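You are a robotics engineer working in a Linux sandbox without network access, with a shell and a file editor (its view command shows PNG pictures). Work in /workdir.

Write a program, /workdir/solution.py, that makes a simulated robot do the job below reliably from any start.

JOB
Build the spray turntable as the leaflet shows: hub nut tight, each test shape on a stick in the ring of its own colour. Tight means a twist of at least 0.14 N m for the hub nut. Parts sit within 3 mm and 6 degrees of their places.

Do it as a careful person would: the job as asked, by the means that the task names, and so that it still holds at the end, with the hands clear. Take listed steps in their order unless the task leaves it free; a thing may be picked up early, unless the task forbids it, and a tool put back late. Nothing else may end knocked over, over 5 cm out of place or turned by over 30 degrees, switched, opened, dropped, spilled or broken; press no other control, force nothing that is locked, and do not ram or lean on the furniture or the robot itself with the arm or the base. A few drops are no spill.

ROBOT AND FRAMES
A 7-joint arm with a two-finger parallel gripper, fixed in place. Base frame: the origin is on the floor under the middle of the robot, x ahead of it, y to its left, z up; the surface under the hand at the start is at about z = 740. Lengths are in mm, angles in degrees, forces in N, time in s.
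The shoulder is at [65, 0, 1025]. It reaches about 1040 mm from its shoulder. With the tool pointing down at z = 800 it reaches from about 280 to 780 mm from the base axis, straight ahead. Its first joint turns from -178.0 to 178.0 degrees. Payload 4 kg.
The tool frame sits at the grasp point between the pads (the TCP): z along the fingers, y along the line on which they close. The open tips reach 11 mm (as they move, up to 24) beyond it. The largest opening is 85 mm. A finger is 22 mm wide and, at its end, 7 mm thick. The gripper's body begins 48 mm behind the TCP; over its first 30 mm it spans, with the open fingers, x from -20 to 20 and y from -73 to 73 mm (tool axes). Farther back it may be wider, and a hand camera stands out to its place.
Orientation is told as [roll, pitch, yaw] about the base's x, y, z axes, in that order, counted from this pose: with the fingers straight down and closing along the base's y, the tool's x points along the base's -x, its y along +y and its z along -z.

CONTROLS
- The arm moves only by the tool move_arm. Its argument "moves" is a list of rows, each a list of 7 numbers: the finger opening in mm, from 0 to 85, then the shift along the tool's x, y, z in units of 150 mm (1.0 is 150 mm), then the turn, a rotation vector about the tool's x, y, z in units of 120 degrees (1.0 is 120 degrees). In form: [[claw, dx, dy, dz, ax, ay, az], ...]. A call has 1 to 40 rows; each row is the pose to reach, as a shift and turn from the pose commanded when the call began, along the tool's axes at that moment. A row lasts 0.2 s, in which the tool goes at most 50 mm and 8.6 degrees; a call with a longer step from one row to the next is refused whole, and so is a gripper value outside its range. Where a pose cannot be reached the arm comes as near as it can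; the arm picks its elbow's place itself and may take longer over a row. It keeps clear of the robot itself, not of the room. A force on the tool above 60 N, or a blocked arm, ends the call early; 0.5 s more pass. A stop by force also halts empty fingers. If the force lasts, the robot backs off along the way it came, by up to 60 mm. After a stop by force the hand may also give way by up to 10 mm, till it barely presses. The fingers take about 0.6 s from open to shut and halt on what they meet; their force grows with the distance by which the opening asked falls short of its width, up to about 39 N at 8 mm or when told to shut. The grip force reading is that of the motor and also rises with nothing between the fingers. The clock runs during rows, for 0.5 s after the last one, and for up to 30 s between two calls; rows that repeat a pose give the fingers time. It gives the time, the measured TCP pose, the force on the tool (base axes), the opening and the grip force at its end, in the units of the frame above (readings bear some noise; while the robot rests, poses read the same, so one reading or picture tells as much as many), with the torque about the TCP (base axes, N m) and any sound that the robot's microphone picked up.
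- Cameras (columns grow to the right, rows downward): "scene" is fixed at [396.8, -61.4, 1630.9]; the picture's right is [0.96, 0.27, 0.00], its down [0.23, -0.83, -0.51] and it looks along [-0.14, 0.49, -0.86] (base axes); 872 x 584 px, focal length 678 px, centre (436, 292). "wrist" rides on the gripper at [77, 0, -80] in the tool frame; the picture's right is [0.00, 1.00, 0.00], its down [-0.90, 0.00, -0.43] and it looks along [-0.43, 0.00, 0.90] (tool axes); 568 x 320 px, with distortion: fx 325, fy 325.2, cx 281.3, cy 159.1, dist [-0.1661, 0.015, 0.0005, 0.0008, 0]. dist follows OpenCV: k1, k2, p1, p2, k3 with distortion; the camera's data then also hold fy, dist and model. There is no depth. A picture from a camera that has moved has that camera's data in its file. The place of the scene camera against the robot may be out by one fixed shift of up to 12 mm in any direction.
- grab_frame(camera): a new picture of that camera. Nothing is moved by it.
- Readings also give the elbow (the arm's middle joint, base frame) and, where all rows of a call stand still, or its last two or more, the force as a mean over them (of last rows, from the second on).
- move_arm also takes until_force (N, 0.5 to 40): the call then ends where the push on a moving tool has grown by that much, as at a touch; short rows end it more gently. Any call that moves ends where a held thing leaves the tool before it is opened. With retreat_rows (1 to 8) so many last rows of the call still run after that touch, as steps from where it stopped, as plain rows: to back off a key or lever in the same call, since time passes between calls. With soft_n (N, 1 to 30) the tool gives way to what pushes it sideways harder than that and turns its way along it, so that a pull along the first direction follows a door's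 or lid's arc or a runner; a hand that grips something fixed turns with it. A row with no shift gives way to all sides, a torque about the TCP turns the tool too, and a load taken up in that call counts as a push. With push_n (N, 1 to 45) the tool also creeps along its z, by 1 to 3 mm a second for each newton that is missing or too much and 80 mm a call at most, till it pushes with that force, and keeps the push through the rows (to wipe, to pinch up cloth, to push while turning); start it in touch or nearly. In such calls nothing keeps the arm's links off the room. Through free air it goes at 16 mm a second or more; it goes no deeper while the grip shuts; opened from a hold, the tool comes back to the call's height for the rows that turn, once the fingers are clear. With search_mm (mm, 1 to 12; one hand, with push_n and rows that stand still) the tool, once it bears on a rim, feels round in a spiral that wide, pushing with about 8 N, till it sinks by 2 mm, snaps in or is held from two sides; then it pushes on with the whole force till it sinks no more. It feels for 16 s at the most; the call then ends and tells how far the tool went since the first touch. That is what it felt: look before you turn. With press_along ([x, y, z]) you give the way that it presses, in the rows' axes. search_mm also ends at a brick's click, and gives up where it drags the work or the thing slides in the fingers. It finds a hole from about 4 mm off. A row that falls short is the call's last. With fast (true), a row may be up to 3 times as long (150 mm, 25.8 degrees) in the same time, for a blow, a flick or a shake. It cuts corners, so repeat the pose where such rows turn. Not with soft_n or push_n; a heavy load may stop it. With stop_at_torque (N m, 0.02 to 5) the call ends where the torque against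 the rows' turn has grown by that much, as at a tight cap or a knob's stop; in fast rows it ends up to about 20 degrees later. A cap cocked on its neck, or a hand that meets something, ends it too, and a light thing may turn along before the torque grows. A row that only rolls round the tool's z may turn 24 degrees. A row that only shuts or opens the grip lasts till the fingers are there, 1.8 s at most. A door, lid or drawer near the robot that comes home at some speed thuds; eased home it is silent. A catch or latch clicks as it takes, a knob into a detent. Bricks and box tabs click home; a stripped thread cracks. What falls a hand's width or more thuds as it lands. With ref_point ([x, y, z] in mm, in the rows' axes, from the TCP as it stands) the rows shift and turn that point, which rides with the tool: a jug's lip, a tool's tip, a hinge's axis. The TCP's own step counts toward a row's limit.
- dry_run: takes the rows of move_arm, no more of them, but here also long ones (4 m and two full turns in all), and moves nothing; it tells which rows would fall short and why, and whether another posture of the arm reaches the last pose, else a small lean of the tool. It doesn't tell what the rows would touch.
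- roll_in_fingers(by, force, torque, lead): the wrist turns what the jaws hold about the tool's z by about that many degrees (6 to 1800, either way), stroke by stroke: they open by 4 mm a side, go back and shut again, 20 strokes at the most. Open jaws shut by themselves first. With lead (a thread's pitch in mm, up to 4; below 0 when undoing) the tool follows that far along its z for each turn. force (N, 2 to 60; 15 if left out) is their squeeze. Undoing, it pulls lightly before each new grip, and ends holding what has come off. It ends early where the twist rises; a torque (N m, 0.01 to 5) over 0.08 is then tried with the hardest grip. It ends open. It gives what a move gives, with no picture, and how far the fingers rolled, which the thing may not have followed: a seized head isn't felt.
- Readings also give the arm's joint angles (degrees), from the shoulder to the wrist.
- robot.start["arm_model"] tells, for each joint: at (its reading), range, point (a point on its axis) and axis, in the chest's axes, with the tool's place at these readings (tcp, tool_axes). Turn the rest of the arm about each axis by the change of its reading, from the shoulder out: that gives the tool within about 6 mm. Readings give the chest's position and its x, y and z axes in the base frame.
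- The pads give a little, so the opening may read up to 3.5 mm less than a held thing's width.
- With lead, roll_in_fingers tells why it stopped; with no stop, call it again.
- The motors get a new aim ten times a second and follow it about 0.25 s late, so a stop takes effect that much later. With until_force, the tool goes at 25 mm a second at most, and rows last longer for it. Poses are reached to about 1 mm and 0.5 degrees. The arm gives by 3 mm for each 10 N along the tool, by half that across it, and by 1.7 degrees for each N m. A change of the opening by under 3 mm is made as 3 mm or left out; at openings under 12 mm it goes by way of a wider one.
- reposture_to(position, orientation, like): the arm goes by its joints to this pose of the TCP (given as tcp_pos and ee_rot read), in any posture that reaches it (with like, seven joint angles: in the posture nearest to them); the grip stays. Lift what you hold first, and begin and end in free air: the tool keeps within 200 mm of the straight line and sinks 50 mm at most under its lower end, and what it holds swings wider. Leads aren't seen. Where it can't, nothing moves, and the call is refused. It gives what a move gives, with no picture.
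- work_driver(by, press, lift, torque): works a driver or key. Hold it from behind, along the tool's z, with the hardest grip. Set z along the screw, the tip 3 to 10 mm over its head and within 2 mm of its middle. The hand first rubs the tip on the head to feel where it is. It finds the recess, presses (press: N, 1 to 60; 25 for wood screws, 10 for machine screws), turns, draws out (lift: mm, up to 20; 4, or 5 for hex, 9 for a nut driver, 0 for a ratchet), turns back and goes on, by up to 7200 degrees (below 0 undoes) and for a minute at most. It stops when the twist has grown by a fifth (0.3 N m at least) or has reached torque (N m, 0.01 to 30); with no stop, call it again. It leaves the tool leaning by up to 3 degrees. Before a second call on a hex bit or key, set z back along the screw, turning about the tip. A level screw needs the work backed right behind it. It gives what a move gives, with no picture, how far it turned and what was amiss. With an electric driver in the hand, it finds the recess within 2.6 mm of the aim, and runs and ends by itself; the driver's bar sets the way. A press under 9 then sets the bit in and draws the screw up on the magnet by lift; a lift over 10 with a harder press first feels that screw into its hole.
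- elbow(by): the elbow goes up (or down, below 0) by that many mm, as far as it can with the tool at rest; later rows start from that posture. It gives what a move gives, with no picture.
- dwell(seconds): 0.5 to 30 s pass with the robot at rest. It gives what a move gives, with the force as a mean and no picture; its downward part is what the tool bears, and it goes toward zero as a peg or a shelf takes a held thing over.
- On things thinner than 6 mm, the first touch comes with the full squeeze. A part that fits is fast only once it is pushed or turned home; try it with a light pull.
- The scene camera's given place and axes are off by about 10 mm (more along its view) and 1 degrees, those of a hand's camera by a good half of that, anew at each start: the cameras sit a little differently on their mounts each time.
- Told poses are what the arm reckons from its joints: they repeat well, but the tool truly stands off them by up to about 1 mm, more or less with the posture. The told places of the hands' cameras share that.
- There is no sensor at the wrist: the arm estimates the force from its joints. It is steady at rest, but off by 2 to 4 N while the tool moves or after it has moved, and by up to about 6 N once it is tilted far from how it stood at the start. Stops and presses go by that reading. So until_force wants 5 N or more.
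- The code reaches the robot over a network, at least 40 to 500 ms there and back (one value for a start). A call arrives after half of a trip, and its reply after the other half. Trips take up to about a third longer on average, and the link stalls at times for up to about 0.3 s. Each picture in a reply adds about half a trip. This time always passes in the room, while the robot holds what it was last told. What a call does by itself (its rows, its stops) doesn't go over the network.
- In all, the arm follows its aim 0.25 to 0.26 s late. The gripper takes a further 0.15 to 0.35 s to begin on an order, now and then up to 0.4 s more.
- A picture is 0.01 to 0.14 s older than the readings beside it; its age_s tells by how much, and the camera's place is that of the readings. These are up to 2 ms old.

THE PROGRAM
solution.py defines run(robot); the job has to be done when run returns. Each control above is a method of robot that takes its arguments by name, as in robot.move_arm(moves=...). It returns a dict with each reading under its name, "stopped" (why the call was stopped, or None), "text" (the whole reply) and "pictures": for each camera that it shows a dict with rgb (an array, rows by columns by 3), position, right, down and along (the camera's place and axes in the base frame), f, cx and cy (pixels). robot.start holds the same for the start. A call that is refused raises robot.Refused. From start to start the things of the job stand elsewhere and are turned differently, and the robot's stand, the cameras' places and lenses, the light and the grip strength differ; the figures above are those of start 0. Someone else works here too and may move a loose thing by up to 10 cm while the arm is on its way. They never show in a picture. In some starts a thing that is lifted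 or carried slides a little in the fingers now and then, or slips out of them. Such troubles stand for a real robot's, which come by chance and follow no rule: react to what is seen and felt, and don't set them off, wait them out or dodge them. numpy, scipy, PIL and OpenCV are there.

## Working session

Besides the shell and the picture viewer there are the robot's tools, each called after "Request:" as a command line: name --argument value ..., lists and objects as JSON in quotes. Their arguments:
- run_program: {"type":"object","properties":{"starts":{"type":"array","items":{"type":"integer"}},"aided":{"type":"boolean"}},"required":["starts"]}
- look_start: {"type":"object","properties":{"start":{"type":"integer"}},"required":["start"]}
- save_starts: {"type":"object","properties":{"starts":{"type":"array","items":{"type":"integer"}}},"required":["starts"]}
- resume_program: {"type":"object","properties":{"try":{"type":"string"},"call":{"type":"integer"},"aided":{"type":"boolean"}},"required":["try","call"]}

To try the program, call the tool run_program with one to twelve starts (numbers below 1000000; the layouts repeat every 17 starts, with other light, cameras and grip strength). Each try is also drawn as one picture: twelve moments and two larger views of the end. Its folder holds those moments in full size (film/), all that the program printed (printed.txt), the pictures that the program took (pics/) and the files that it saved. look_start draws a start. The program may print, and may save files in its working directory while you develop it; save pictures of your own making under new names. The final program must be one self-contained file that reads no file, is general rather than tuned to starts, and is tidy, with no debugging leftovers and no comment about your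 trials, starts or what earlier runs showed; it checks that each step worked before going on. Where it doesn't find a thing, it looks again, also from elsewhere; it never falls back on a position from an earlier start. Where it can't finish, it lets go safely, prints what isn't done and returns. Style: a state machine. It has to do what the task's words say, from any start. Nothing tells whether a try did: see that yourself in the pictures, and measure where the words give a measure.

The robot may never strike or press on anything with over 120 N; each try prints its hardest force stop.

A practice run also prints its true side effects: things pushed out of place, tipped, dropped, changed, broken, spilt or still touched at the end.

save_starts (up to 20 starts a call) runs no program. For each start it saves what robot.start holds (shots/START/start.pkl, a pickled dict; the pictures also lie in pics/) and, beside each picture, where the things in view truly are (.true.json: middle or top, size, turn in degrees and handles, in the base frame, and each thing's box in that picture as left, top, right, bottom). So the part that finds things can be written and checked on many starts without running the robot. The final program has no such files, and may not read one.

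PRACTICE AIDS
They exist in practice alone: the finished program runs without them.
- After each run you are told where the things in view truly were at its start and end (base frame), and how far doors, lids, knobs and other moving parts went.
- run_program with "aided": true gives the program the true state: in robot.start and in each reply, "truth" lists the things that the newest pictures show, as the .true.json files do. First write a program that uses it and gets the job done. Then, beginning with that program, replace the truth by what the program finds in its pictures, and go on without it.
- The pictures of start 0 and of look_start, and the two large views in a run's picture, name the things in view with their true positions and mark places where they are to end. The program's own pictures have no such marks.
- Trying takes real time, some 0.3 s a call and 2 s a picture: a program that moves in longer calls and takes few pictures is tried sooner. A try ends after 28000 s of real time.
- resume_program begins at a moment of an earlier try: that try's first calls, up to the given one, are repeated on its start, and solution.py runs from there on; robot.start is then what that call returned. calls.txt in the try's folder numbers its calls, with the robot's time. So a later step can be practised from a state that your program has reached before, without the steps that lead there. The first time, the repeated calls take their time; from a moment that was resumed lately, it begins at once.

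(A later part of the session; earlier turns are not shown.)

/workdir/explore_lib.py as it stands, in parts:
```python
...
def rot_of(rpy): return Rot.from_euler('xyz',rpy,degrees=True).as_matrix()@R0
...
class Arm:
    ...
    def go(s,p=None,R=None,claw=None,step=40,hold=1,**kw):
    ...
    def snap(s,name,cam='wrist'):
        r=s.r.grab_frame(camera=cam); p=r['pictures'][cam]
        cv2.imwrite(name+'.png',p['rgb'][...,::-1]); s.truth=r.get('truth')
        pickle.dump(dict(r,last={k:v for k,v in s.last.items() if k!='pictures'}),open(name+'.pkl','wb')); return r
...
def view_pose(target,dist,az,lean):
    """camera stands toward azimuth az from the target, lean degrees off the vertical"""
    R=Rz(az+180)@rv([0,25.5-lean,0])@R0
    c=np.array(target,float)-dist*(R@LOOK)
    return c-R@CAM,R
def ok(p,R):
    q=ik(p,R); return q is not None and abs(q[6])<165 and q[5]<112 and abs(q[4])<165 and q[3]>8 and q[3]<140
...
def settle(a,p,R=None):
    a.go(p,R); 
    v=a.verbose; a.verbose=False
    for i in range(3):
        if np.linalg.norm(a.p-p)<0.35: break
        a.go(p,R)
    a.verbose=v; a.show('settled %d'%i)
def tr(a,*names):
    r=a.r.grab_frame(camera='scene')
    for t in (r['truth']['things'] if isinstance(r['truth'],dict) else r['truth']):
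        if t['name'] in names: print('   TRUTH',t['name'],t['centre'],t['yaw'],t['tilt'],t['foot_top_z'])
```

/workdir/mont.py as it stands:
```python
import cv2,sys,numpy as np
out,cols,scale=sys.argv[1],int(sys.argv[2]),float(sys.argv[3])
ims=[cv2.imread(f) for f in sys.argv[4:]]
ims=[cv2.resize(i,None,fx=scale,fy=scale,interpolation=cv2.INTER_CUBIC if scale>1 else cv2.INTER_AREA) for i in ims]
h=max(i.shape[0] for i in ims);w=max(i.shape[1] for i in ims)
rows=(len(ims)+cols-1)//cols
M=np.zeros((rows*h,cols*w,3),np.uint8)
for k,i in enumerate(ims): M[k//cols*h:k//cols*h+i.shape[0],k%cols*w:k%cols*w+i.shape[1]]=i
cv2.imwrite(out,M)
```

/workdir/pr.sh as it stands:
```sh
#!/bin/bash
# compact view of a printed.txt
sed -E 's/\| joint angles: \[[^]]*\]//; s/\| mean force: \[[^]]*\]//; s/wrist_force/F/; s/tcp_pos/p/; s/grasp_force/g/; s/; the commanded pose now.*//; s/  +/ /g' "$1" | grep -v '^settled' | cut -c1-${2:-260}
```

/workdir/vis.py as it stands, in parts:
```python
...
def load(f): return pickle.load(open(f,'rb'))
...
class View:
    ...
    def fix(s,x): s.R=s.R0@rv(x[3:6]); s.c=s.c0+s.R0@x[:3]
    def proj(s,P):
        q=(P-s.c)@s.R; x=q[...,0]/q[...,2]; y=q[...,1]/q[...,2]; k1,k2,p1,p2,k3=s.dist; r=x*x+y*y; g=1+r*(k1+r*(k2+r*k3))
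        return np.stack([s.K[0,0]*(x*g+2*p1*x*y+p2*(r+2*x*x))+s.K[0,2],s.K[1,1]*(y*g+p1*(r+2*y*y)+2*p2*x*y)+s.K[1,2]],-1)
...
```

```bash
cd /workdir; ./pr.sh runs/009_start9/printed.txt 200| grep -v TRUTH | head -44; cd runs/009_start9; python3 ../../mont.py ../../v/a.png 3 1 s[012356].png
```

```text
go [288.5 500.6 920. ] [ 0. 0. -120.] -> t: 301.3 | p: [288.4, 500.3, 919.7] | ee_rot: [-0.2, 0.0, -120.3] | F: [1.9, -0.3, -1.2] | torque: [0.13, 0.1, -0.02] | width: 50.4 | g: 0.0 
zero [ 0.04 -0.14 -0.1 ] [288.3, 500.4, 919.8] [-0.2, 0.0, -120.3] [1.9, -0.4, -1.3] [0.12, 0.1, -0.01]
zero [-0.09 0.05 -0. ] [288.3, 500.3, 919.8] [-0.2, 0.0, -120.3] [1.9, -0.4, -1.3] [0.11, 0.09, -0.02]
zero [ 0.09 -0.05 0. ] [288.3, 500.4, 919.8] [-0.2, 0.0, -120.3] [1.9, -0.3, -1.3] [0.12, 0.1, -0.02]
zero [0. 0. 0.] [288.3, 500.4, 919.8] [-0.2, 0.0, -120.3] [1.9, -0.4, -1.3] [0.12, 0.09, -0.02]
x0.3 [0. 0. 0.] [288.3, 500.4, 919.8] [-0.2, 0.0, -120.3] [1.9, -0.4, -1.3] [0.12, 0.09, -0.02]
x0.3 [ 0.93 -0.19 0.1 ] [288.6, 501.3, 919.7] [-0.2, 0.0, -120.3] [0.7, -0.8, 0.1] [0.17, -0.04, 0.02]
x0.3 [ 0. -0. -0.1] [288.6, 501.3, 919.8] [-0.2, 0.0, -120.3] [0.8, -0.7, 0.1] [0.16, -0.02, 0.02]
x0.3 [0. 0. 0.] [288.6, 501.3, 919.8] [-0.2, 0.0, -120.3] [0.7, -0.7, 0.2] [0.14, -0.03, 0.02]
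x-0.3 [0. 0. 0.] [288.6, 501.3, 919.8] [-0.2, 0.0, -120.3] [0.8, -0.7, 0.1] [0.14, -0.01, 0.01]
x-0.3 [0. 0. 0.] [288.6, 501.3, 919.8] [-0.2, 0.0, -120.3] [0.8, -0.8, 0.2] [0.14, -0.03, 0.01]
x-0.3 [0. 0. 0.] [288.6, 501.3, 919.8] [-0.2, 0.0, -120.3] [0.7, -0.7, 0.1] [0.14, -0.03, 0.02]
x-0.3 [-0.98 0.11 -0. ] [288.2, 500.4, 919.8] [-0.2, 0.0, -120.3] [1.2, 0.1, -0.3] [0.06, -0.04, -0.13]
x1.0 [ 0.93 -0.2 -0.1 ] [288.5, 501.3, 919.9] [-0.2, 0.0, -120.3] [0.9, -1.2, -1.5] [0.27, -0.03, 0.01]
x1.0 [0.94 0.03 0.1 ] [289.0, 502.1, 919.8] [-0.2, 0.0, -120.3] [1.2, 0.1, -0.7] [0.18, -0.05, -0.05]
x-1.0 [-1.12 0.07 -0. ] [288.5, 501.1, 919.8] [-0.2, 0.0, -120.3] [-0.2, 0.0, 0.1] [0.04, -0.3, -0.06]
x-1.0 [-1.07 0.16 0.1 ] [288.1, 500.1, 919.7] [-0.2, 0.0, -120.3] [-0.6, -0.4, -2.1] [0.08, -0.2, -0.1]
x3.0 [ 3.88 -0.3 -0.2 ] [289.8, 503.6, 919.9] [-0.2, 0.0, -120.3] [0.8, -0.8, -1.4] [0.16, -0.1, -0.01]
x-3.0 [-3.61 0.37 0.2 ] [288.3, 500.3, 919.7] [-0.2, 0.0, -120.3] [-0.9, -0.3, -1.5] [0.11, -0.33, -0.14]
x3.0 [ 3.16 -0.34 0. ] [289.6, 503.2, 919.7] [-0.2, 0.0, -120.3] [0.6, -1.0, -3.3] [0.34, -0.13, -0.11]
x-3.0 [-2.4 0.25 0.1 ] [288.6, 501.0, 919.6] [-0.2, 0.0, -120.3] [0.5, 0.0, -0.9] [0.08, -0.08, -0.09]
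z10.0 [-0.89 0.09 10.1 ] [288.2, 500.2, 909.5] [-0.2, 0.0, -120.3] [1.1, -0.1, -2.1] [0.01, -0.05, 0.08]
z10.0 [ 0.26 -0.12 9.5 ] [288.2, 500.5, 900.0] [-0.2, 0.0, -120.3] [1.4, -1.5, -1.4] [0.16, 0.03, -0.03]
z10.0 [-0. 0.04 10.1 ] [288.2, 500.5, 889.9] [-0.2, 0.0, -120.3] [2.1, 1.3, -1.5] [-0.15, 0.13, -0.12]
z-10.0 [-0.14 -0.07 -9.6 ] [288.1, 500.4, 899.5] [-0.2, 0.0, -120.3] [0.4, -2.0, -1.6] [0.35, -0.05, -0.15]
z-10.0 [ -0.12 0.15 -10.4 ] [288.2, 500.2, 909.9] [-0.2, 0.0, -120.3] [0.4, -0.3, -0.8] [0.03, -0.11, -0.01]
z-10.0 [ 0.21 -0.27 -9.8 ] [288.1, 500.5, 919.7] [-0.2, 0.0, -120.3] [1.2, -0.9, -1.4] [0.25, 0.03, -0.17]
z10.0 [-0.04 0.17 10.2 ] [288.2, 500.4, 909.5] [-0.2, 0.0, -120.3] [-0.1, 1.6, 0.0] [-0.23, -0.26, -0.07]
z-10.0 [ -0.04 0.1 -10.4 ] [288.3, 500.3, 919.9] [-0.2, 0.0, -120.3] [0.8, -2.1, -1.9] [0.31, -0.15, -0.13]
zuf10.0 [ 0.02 -0.32 10.4 ] [288.0, 500.5, 909.5] [-0.2, -0.1, -120.3] [-0.4, 0.3, -2.2] [0.1, -0.18, -0.02]
zuf-10.0 [ -0.09 0.24 -10. ] [288.2, 500.3, 919.5] [-0.2, 0.0, -120.3] [-0.1, -1.2, -0.8] [0.3, -0.19, -0.19]
zuf10.0 [ 0.27 0.11 10.2 ] [288.4, 500.5, 909.3] [-0.2, -0.1, -120.3] [0.3, 0.1, -0.4] [0.03, -0.15, -0.18]
zuf-10.0 [ -0.1 0.01 -10.3 ] [288.4, 500.4, 919.6] [-0.2, 0.0, -120.3] [1.2, -0.3, -0.5] [0.08, 0.03, 0.0]
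[288.4, 500.3, 919.6] [-0.2, 0.0, -120.3]
[288.4, 500.3, 919.6] [-0.2, 0.0, -120.3]
go [477.6 424.6 900. ] [ 0. 0. -135.] -> t: 338.2 | p: [477.4, 424.7, 900.0] | ee_rot: [0.1, -0.1, -134.9] | F: [-0.3, 0.0, -1.0] | torque: [0.13, -0.29, -0.17] | width: 30.4 | g: 0.1 
go [477.6 424.6 850. ] [ 0. 0. -135.] -> t: 339.4 | p: [477.7, 425.1, 850.4] | ee_rot: [0.1, 0.0, -134.9] | F: [-0.7, -0.4, -0.7] | torque: [0.1, -0.42, -0.02] | width: 30.4 | g: 0.1 
go [477.6 424.6 808. ] [ 0. 0. -135.] -> t: 340.6 | p: [477.7, 424.8, 807.8] | ee_rot: [0.1, 0.0, -134.9] | F: [1.5, 0.3, -0.5] | torque: [0.11, 0.05, -0.04] | width: 30.4 | g: 0.0 
go [477.6 424.6 808. ] [ 0. 0. -135.] -> t: 342.2 | p: [477.8, 424.8, 808.1] | ee_rot: [0.1, 0.0, -134.9] | F: [1.7, 0.3, -0.2] | torque: [0.11, 0.05, -0.03] | width: 12.0 | g: 43.8 
go [477.6 424.6 900. ] [ 0. 0. -135.] -> t: 343.7 | p: [477.4, 423.9, 900.3] | ee_rot: [-0.1, 0.3, -135.4] | F: [-1.1, -0.6, -1.4] | torque: [0.22, -0.33, -0.01] | width: 12.0 | g: 43.8 
go [226.6 497.4 920. ] [ 0. 0. -177.] -> t: 345.9 | p: [226.3, 497.2, 920.9] | ee_rot: [0.1, -0.2, -176.8] | F: [-0.6, -1.1, 0.0] | torque: [0.26, -0.32, 0.0] | width: 12.0 | g: 43.8 
go [226.6 497.4 857. ] [ 0. 0. -177.] -> t: 347.1 | p: [226.6, 496.5, 856.4] | ee_rot: [-0.1, -0.1, -177.1] | F: [2.2, -0.2, -1.2] | torque: [-0.02, 0.19, 0.05] | width: 12.0 | g: 43.7 
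go [226.6 497.4 830. ] [ 0. 0. -177.] {'until_force': 8} -> t: 352.0 | p: [226.9, 498.4, 837.7] | ee_rot: [0.0, 0.2, -177.3] | F: [0.4, 0.1, 1.4] | torque: [0.19, -0.09, 0.04] | width: 12.0 | g: 43.8 
move_arm{'push_n': 10, 'search_mm': 3} -> t: 369.5 | p: [227.9, 497.2, 837.1] | ee_rot: [-0.6, -0.3, -178.1] | F: [-4.8, 2.7, 7.6] | torque: [0.34, -0.06, 0.07] | width: 12.0 | g: 43.5 | the tool went
```

View /workdir/v/a.png

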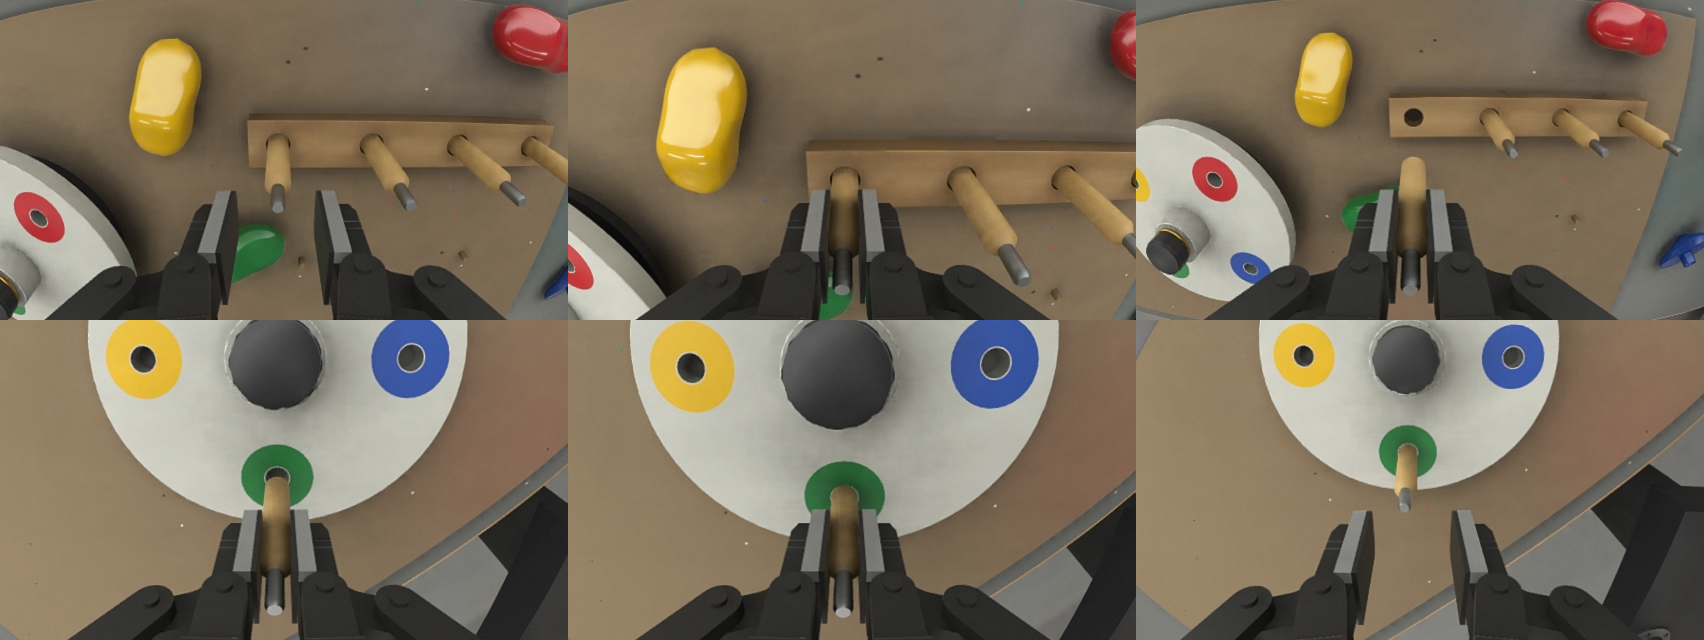

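```bash
cd /workdir; cat explore_lib.py > solution.py; cat >> solution.py <<'E'
def run(robot):
    robot.start=robot.move_arm(moves=[[50,0,0,0,0,0,0]])
    a=Arm(robot); a.claw=50
    F=np.array([288.5,500.6,0]); H=np.array([225.5,499,0])
    a.go(H+[0,0,930],rot_of([0,0,-177])); a.snap('t0'); a.go(H+[0,0,930],rot_of([0,0,-87])); a.snap('t1')
    C=np.array([453,489,0.]); Rc=rot_of([0,0,29-180])
    a.go(C+[0,0,920],Rc,claw=55); a.go(C+[0,0,810]); a.snap('c0'); settle(a,C+[0,0,775]); a.go(claw=20,hold=4); a.snap('c1');tr(a,'test shape')
    a.go(C+[0,0,920]); a.snap('c2')
    a.go(H+[0,0,920],rot_of([0,0,273-180-180])); settle(a,H+[0,0,859+29]); a.snap('c3'); tr(a,'test shape','holding stick')
    a.go(H+[0,0,860],until_force=8); a.snap('c4'); tr(a,'test shape','holding stick','platter')
    a.go(a.p+[0,0,-6],hold=3); tr(a,'test shape','holding stick','platter')
    a.go(a.p+[0,0,6],hold=3); tr(a,'test shape','holding stick','platter')
    a.go(a.p,claw=50,hold=3); a.go(H+[0,0,940]); a.snap('c5'); tr(a,'test shape','holding stick','platter')
    a.go([500,200,950],rot_of([0,0,-150]),claw=85)
    k=0
    for dist,az,lean in [(160,az,l) for az,l in ((0,10),(90,10),(-90,10),(0,40),(45,40),(90,40),(135,40),(180,40),(-45,40),(-90,40),(-135,40))]+[(170,az,l) for az,l in ((180,62),(140,62),(-135,62),(-100,62))]:
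        p,R=view_pose([580,110,754],dist,az,lean)
        if not ok(p,R) or not ok(p+[0,0,80],R): print('skip',az,lean); continue
        a.verbose=False; a.go(p+[0,0,80],R); a.go(p,R,hold=2); a.snap(f'up{k:02d}'); k+=1; a.go(p+[0,0,80],R,hold=0)
    a.go([500,200,950],rot_of([0,0,-150]))
    for k,(yaw,w) in enumerate(((-20,85),(-20,34),(-110,85),(-110,50),(-110,34),(-110,12),(-200,85),(-65,85))):
        a.go([-100,500,1100],rot_of([0,0,yaw]),claw=w,hold=4); a.snap(f'hand{k}','scene')
E
```

```text
(no output)
```

Request:
resume_program --try "009_start9" --call 188 --aided true

```text
start 9: the program ran to its end; ended at 542 s after 117 calls; force stops 0; side effects: none; picture: runs/010_start9/film.png
truly, at the start (base frame, mm): thrust bearing middle [255.0, 366.0, 752.0], turned 149.0 degrees; platter middle [144.0, 712.0, 764.0], turned 138.0 degrees; washer middle [32.0, 576.0, 755.0], turned -45.0 degrees; holding stick middle [478.0, 425.0, 785.0], turned -45.0 degrees; test shape middle [634.0, 364.0, 763.0], turned -52.0 degrees; holding stick middle [517.0, 386.0, 785.0], turned -45.0 degrees; test shape middle [453.0, 489.0, 763.0], turned 29.0 degrees; holding stick middle [555.0, 347.0, 785.0], turned -45.0 degrees; test shape middle [402.0, 389.0, 763.0], turned -28.0 degrees; holding stick middle [594.0, 308.0, 785.0], turned -45.0 degrees; test shape middle [580.0, 110.0, 754.0], turned -169.0 degrees; hub nut middle [-100.0, 640.0, 754.0], turned 158.0 degrees; ink middle [695.0, 207.0, 777.0], turned -45.0 degrees; thinner middle [748.0, 161.0, 777.0], turned -45.0 degrees
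truly, at the end (base frame, mm): platter middle [289.0, 501.0, 793.0], turned 136.0 degrees; holding stick middle [223.0, 497.0, 815.0], turned -88.0 degrees; test shape middle [634.0, 364.0, 763.0], turned -52.0 degrees; holding stick middle [517.0, 386.0, 785.0], turned -45.0 degrees; test shape middle [218.0, 493.0, 859.0], turned 94.0 degrees; holding stick middle [556.0, 347.0, 785.0], turned -45.0 degrees; test shape middle [402.0, 389.0, 763.0], turned -28.0 degrees; holding stick middle [594.0, 308.0, 785.0], turned -45.0 degrees; hub nut middle [289.0, 501.0, 824.0], turned 162.0 degrees
 -45.0 0 [746.0, 825.0]
   TRUTH test shape [402.0, 389.0, 763.0] -28.0 0 [746.0, 780.0]
   TRUTH holding stick [594.0, 308.0, 785.0] -45.0 0 [746.0, 825.0]
   TRUTH test shape [580.0, 110.0, 754.0] -169.0 155 [723.0, 785.0]
go [226.1 502.  877.6] [  0.   0. -87.]  -> t: 401.7 | tcp_pos: [225.7, 500.9, 872.0] | ee_rot: [0.0, -0.2, -87.1] | wrist_force: [0.7, 1.3, 0.4] | mean force: [0.71, 1.34, 0.66] | torque: [-0.07, -0.06, -0.04] | width: 33.9 | grasp_force: 43.6 | joint angles: [59.9, 40.9, -20.1, 83.4, 15.3, 58.6, 9.3]
   TRUTH platter [289.0, 501.0, 793.0] 136.0 2 [770.0, 816.0]
   TRUTH holding stick [226.0, 500.0, 815.0] -89.0 2 [775.0, 855.0]
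   TRUTH holding stick [517.0, 386.0, 785.0] -45.0 0 [746.0, 825.0]
   TRUTH test shape [225.0, 501.0, 860.0] 93.0 0 [842.0, 877.0]
   TRUTH holding stick [556.0, 347.0, 785.0] -45.0 0 [746.0, 825.0]
   TRUTH test shape [402.0, 389.0, 763.0] -28.0 0 [746.0, 780.0]
   TRUTH holding stick [594.0, 308.0, 785.0] -45.0 0 [746.0, 825.0]
   TRUTH test shape [580.0, 110.0, 754.0] -169.0 155 [723.0, 785.0]
go [225.7 500.9 872. ] [  0.   0. -87.]  -> t: 403.2 | tcp_pos: [225.7, 500.9, 871.9] | ee_rot: [0.0, -0.2, -87.1] | wrist_force: [0.7, 1.3, -0.6] | mean force: [0.68, 1.38, -0.65] | torque: [-0.06, -0.07, -0.05] | width: 49.9 | grasp_force: 0.0 | joint angles: [59.9, 40.9, -20.1, 83.4, 15.3, 58.6, 9.3]
go [225.5 499.  940. ] [  0.   0. -87.]  -> t: 404.4 | tcp_pos: [225.8, 498.3, 940.1] | ee_rot: [-0.3, 0.4, -86.6] | wrist_force: [-0.5, 0.1, -1.2] | torque: [0.07, -0.3, 0.0] | width: 49.9 | grasp_force: 0.0 | joint angles: [58.6, 36.0, -21.9, 78.8, 13.3, 67.5, 11.7]
   TRUTH platter [289.0, 501.0, 793.0] 136.0 2 [770.0, 816.0]
   TRUTH holding stick [223.0, 497.0, 815.0] -88.0 8 [775.0, 855.0]
   TRUTH test shape [634.0, 364.0, 763.0] -52.0 0 [746.0, 780.0]
   TRUTH holding stick [517.0, 386.0, 785.0] -45.0 0 [746.0, 825.0]
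   TRUTH test shape [218.0, 493.0, 859.0] 94.0 13 [835.0, 884.0]
   TRUTH holding stick [556.0, 347.0, 785.0] -45.0 0 [746.0, 825.0]
   TRUTH test shape [402.0, 389.0, 763.0] -28.0 0 [746.0, 780.0]
   TRUTH holding stick [594.0, 308.0, 785.0] -45.0 0 [746.0, 825.0]
   TRUTH test shape [580.0, 110.0, 754.0] -169.0 155 [723.0, 785.0]
go [500. 200. 950.] [   0.    0. -150.]  -> t: 407.7 | tcp_pos: [499.8, 199.7, 951.3] | ee_rot: [0.2, 0.1, -149.9] | wrist_force: [-0.5, 0.8, -0.5] | torque: [0.07, -0.22, -0.06] | width: 85.1 | grasp_force: 0.1 | joint angles: [22.0, 28.3, -3.7, 87.1, 2.1, 64.6, 3.9]
```

```bash
cd /workdir; ./pr.sh runs/010_start9/printed.txt 200| grep -vE "TRUTH.*(785.0\] -45|402.0|580.0|634.0)" | sed -n 5,30p; cd runs/010_start9; python3 ../../mont.py ../../v/a.png 3 1 c[0-5].png; python3 - <<'E'
import cv2,numpy as np,glob
ims=[cv2.resize(cv2.imread(f)[70:250,190:370],None,fx=1.6,fy=1.6,interpolation=cv2.INTER_CUBIC) for f in sorted(glob.glob('up*.png'))]
while len(ims)%6: ims.append(ims[0]*0)
cv2.imwrite('../../v/b.png',np.vstack([np.hstack(ims[i:i+6]) for i in range(0,len(ims),6)]))
E
python3 ../../mont.py ../../v/c.png 4 0.5 hand*.png
```

```text
go [453. 489. 775.] [ 0. 0. -151.] -> t: 387.0 | p: [452.8, 489.1, 775.1] | ee_rot: [-0.1, 0.1, -151.4] | F: [-0.1, -0.3, -0.7] | torque: [0.14, -0.13, -0.11] | width: 55.2 | g: 0.1 
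go [453. 489. 775.] [ 0. 0. -151.] -> t: 388.5 | p: [452.8, 489.2, 775.6] | ee_rot: [-0.1, 0.1, -150.9] | F: [0.1, 1.1, 1.3] | torque: [-0.14, -0.3, 0.0] | width: 33.9 | g: 43.0 
 TRUTH test shape [453.0, 490.0, 763.0] 29.0 0 [746.0, 781.0]
go [453. 489. 920.] [ 0. 0. -151.] -> t: 390.3 | p: [453.6, 489.4, 920.6] | ee_rot: [0.0, -0.1, -150.9] | F: [0.1, -0.6, -0.6] | torque: [0.13, -0.25, -0.17] | width: 33.9 | g: 44.1 
go [225.5 499. 920. ] [ 0. 0. -87.] -> t: 392.8 | p: [225.2, 498.5, 919.7] | ee_rot: [-0.1, 0.0, -87.0] | F: [1.6, 0.2, -0.5] | torque: [0.05, 0.03, 0.0] | width: 33.9 | g: 43.6 
go [225.5 499. 888. ] [ 0. 0. -87.] -> t: 393.8 | p: [226.1, 498.4, 887.8] | ee_rot: [-0.1, -0.1, -87.1] | F: [0.6, -0.4, -1.4] | torque: [0.01, -0.12, -0.06] | width: 33.9 | g: 43.6 
 TRUTH holding stick [226.0, 499.0, 815.0] -89.0 2 [775.0, 855.0]
 TRUTH test shape [225.0, 499.0, 876.0] 94.0 0 [858.0, 893.0]
go [225.5 499. 860. ] [ 0. 0. -87.] {'until_force': 8} -> t: 398.6 | p: [226.0, 501.2, 872.2] | ee_rot: [0.4, 0.7, -87.1] | F: [0.2, -0.9, 2.0] | torque: [0.23, -0.19, -0.09] | width: 33.9 | g: 43.8 |
 TRUTH platter [289.0, 501.0, 793.0] 137.0 2 [770.0, 816.0]
 TRUTH holding stick [227.0, 500.0, 815.0] -89.0 2 [775.0, 855.0]
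 TRUTH test shape [226.0, 501.0, 860.0] 93.0 1 [842.0, 877.0]
go [226. 501.2 866.2] [ 0. 0. -87.] -> t: 400.2 | p: [226.1, 502.0, 871.6] | ee_rot: [0.1, 0.1, -87.1] | F: [0.0, 0.8, 11.1] | torque: [-0.05, -0.11, -0.03] | width: 33.9 | g: 43.7 
 TRUTH platter [289.0, 501.0, 793.0] 136.0 2 [770.0, 816.0]
 TRUTH holding stick [227.0, 501.0, 814.0] -89.0 3 [775.0, 854.0]
 TRUTH test shape [226.0, 502.0, 859.0] 93.0 0 [842.0, 876.0]
go [226.1 502. 877.6] [ 0. 0. -87.] -> t: 401.7 | p: [225.7, 500.9, 872.0] | ee_rot: [0.0, -0.2, -87.1] | F: [0.7, 1.3, 0.4] | torque: [-0.07, -0.06, -0.04] | width: 33.9 | g: 43.6 
 TRUTH platter [289.0, 501.0, 793.0] 136.0 2 [770.0, 816.0]
 TRUTH holding stick [226.0, 500.0, 815.0] -89.0 2 [775.0, 855.0]
 TRUTH test shape [225.0, 501.0, 860.0] 93.0 0 [842.0, 877.0]
go [225.7 500.9 872. ] [ 0. 0. -87.] -> t: 403.2 | p: [225.7, 500.9, 871.9] | ee_rot: [0.0, -0.2, -87.1] | F: [0.7, 1.3, -0.6] | torque: [-0.06, -0.07, -0.05] | width: 49.9 | g: 0.0 
go [225.5 499. 940. ] [ 0. 0. -87.] -> t: 404.4 | p: [225.8, 498.3, 940.1] | ee_rot: [-0.3, 0.4, -86.6] | F: [-0.5, 0.1, -1.2] | torque: [0.07, -0.3, 0.0] | width: 49.9 | g: 0.0 
 TRUTH platter [289.0, 501.0, 793.0] 136.0 2 [770.0, 816.0]
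 TRUTH holding stick [223.0, 497.0, 815.0] -88.0 8 [775.0, 855.0]
 TRUTH test shape [218.0, 493.0, 859.0] 94.0 13 [835.0, 884.0]
go [500. 200. 950.] [ 0. 0. -150.] -> t: 407.7 | p: [499.8, 199.7, 951.3] | ee_rot: [0.2, 0.1, -149.9] | F: [-0.5, 0.8, -0.5] | torque: [0.07, -0.22, -0.06] | width: 85.1 | g: 0.1 
```

View /workdir/v/a.png

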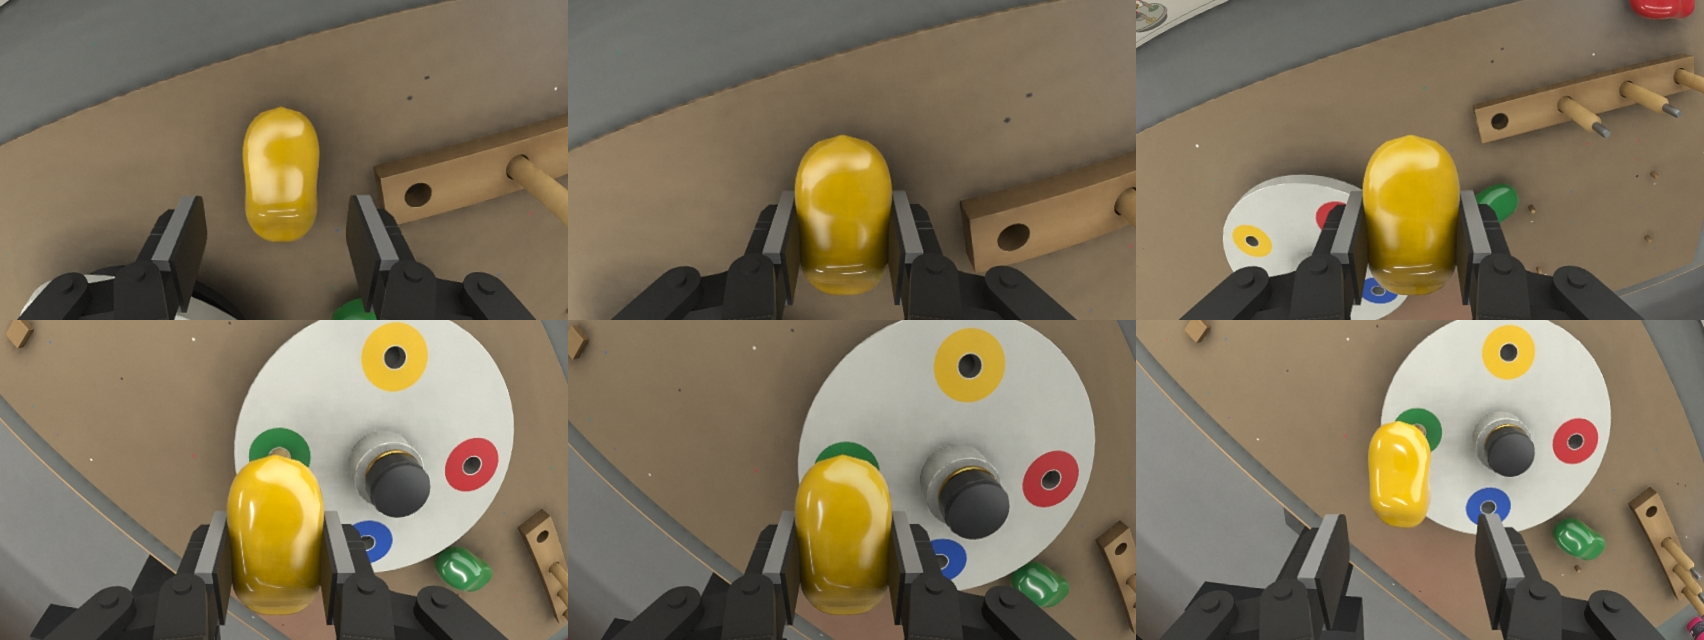

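View /workdir/v/b.png

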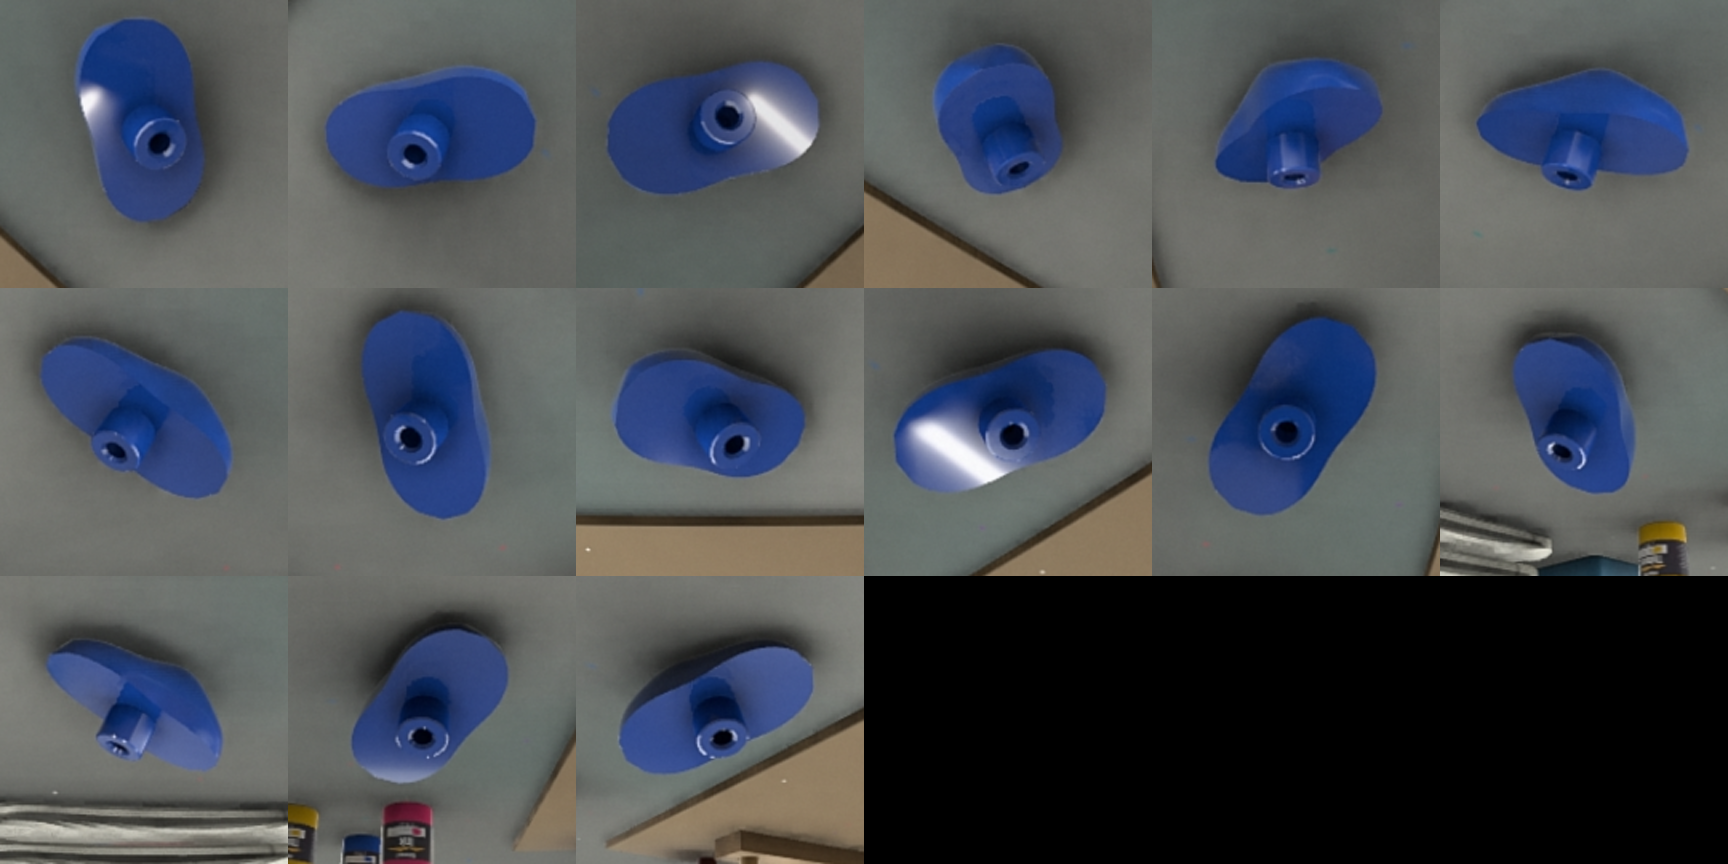

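```bash
cd /workdir; cat > v/t.py <<'E'
import sys; sys.path.insert(0,'.')
from vis import *
out=[]
for n in ('foot11','foot12','foot10','car11','car14'):
    v=View(load(f'runs/006_start11/{n}.pkl'),src='tcp'); v.fix(np.array([-9.07,2.07,-3.31,0.24,-0.27,-1.14]))
    c=np.array([507.82,349.84,0]); d=v.c-c; d[2]=0; d/=np.linalg.norm(d); e=np.cross(UP,d)
    S=5; xs=np.arange(-30*S,30*S)/S; zs=835-np.arange(0,95*S)/S
    P=c+xs[None,:,None]*e+zs[:,None,None]*UP
    uv=v.proj(P).astype(np.float32); im=cv2.remap(v.rgb,uv[...,0],uv[...,1],cv2.INTER_CUBIC)
    im=(np.clip(im/255,0,1)**.6*255).astype(np.uint8)[...,::-1].copy()
    for z in range(750,835,10): cv2.line(im,(0,(835-z)*S),(40,(835-z)*S),(0,0,255)); cv2.putText(im,str(z),(0,(835-z)*S-2),0,.4,(0,0,255))
    print(n,np.degrees(np.arctan2(v.c[2]-760,np.linalg.norm((v.c-c)[:2]))))
    out.append(im)
cv2.imwrite('v/a.png',np.hstack(out))
out=[]
for k in range(8):
    d=load(f'runs/010_start9/hand{k}.pkl'); v=View(d,'scene'); p=np.array(d['last']['tcp_pos']); R=rot_of(d['last']['ee_rot'])
    dd=R.T@(v.c-p); ax=R[:,1] if abs(dd[0])>abs(dd[1]) else R[:,0]
    print(k,dd)
    out.append(cv2.resize(cv2.imread(f'runs/010_start9/hand{k}.png'),None,fx=.5,fy=.5))
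print(v.proj(p))
E
python3 v/t.py
```

```text
foot11 37.59720362153841
foot12 42.33774343133704
foot10 37.16309524893618
car11 16.11323270140208
car14 13.599494859810566
0 [ 606.82  113.13 -619.9 ]
1 [ 603.75  130.65 -617.68]
2 [ 116.25 -606.83 -617.51]
3 [ 121.44 -604.66 -618.68]
4 [ 127.   -604.51 -618.7 ]
5 [ 121.38 -604.53 -618.78]
6 [-607.15 -121.83 -616.13]
7 [ 517.41 -341.87 -616.  ]
[510.54 313.71]
```

View /workdir/v/a.png

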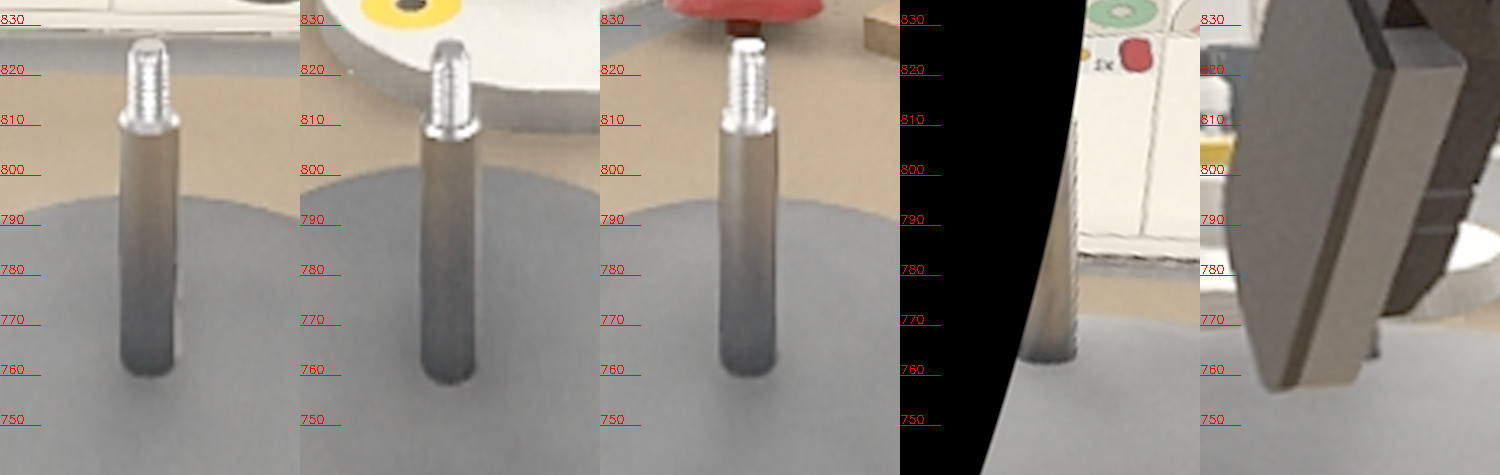

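View /workdir/v/c.png

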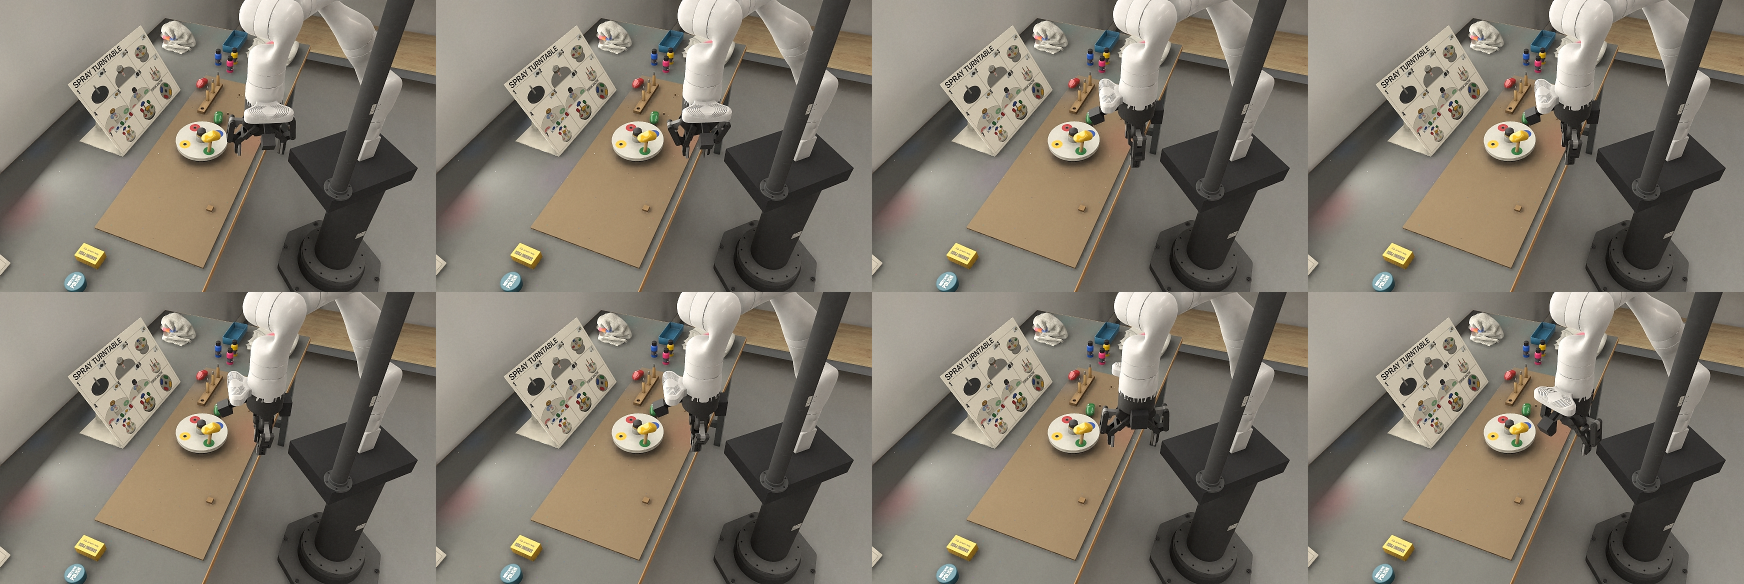

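```bash
cd /workdir; cat > v/t.py <<'E'
import sys; sys.path.insert(0,'.')
from vis import *
out=[]
for k in (2,4,6,1):
    d=load(f'runs/010_start9/hand{k}.pkl'); v=View(d,'scene'); p=np.array(d['last']['tcp_pos']); R=rot_of(d['last']['ee_rot'])
    dd=R.T@(v.c-p); ax=R[:,1] if abs(dd[0])>abs(dd[1]) else R[:,0]
    S=2; xs=np.arange(-110*S,110*S)/S; zs=-260+np.arange(0,310*S)/S
    P=p+xs[None,:,None]*ax+zs[:,None,None]*R[:,2]
    uv=v.proj(P).astype(np.float32); im=cv2.remap(v.rgb,uv[...,0],uv[...,1],cv2.INTER_CUBIC)
    im=(np.clip(im/255,0,1)**.6*255).astype(np.uint8)[...,::-1].copy()
    for z in range(-250,50,50): cv2.line(im,(0,(z+260)*S),(440,(z+260)*S),(0,0,255)); cv2.putText(im,str(z),(0,(z+260)*S-2),0,.4,(0,0,255))
    for x in range(-100,101,50): cv2.line(im,((x+110)*S,0),((x+110)*S,620),(0,0,255)); cv2.putText(im,str(x),((x+110)*S,615),0,.4,(0,0,255))
    out.append(im)
cv2.imwrite('v/a.png',np.hstack(out))
E
python3 v/t.py; python3 -c "
import cv2,numpy as np
a=cv2.imread('shots/12/pics/000_scene.png')[0:290,220:450];b=cv2.imread('shots/10/pics/000_scene.png')[0:220,60:290];c=cv2.imread('shots/4/pics/000_scene.png')[0:140,510:660]
f=lambda i,s:cv2.resize((255*(i/255)**.6).astype(np.uint8),None,fx=s,fy=s,interpolation=cv2.INTER_CUBIC)[:580]
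M=np.zeros((580,1600,3),np.uint8);x=0
for i in (f(a,2),f(b,2.4),f(c,3.6)): M[:i.shape[0],x:x+i.shape[1]]=i;x+=i.shape[1]
cv2.imwrite('v/b.png',M)"
```

```text
(no output)
```

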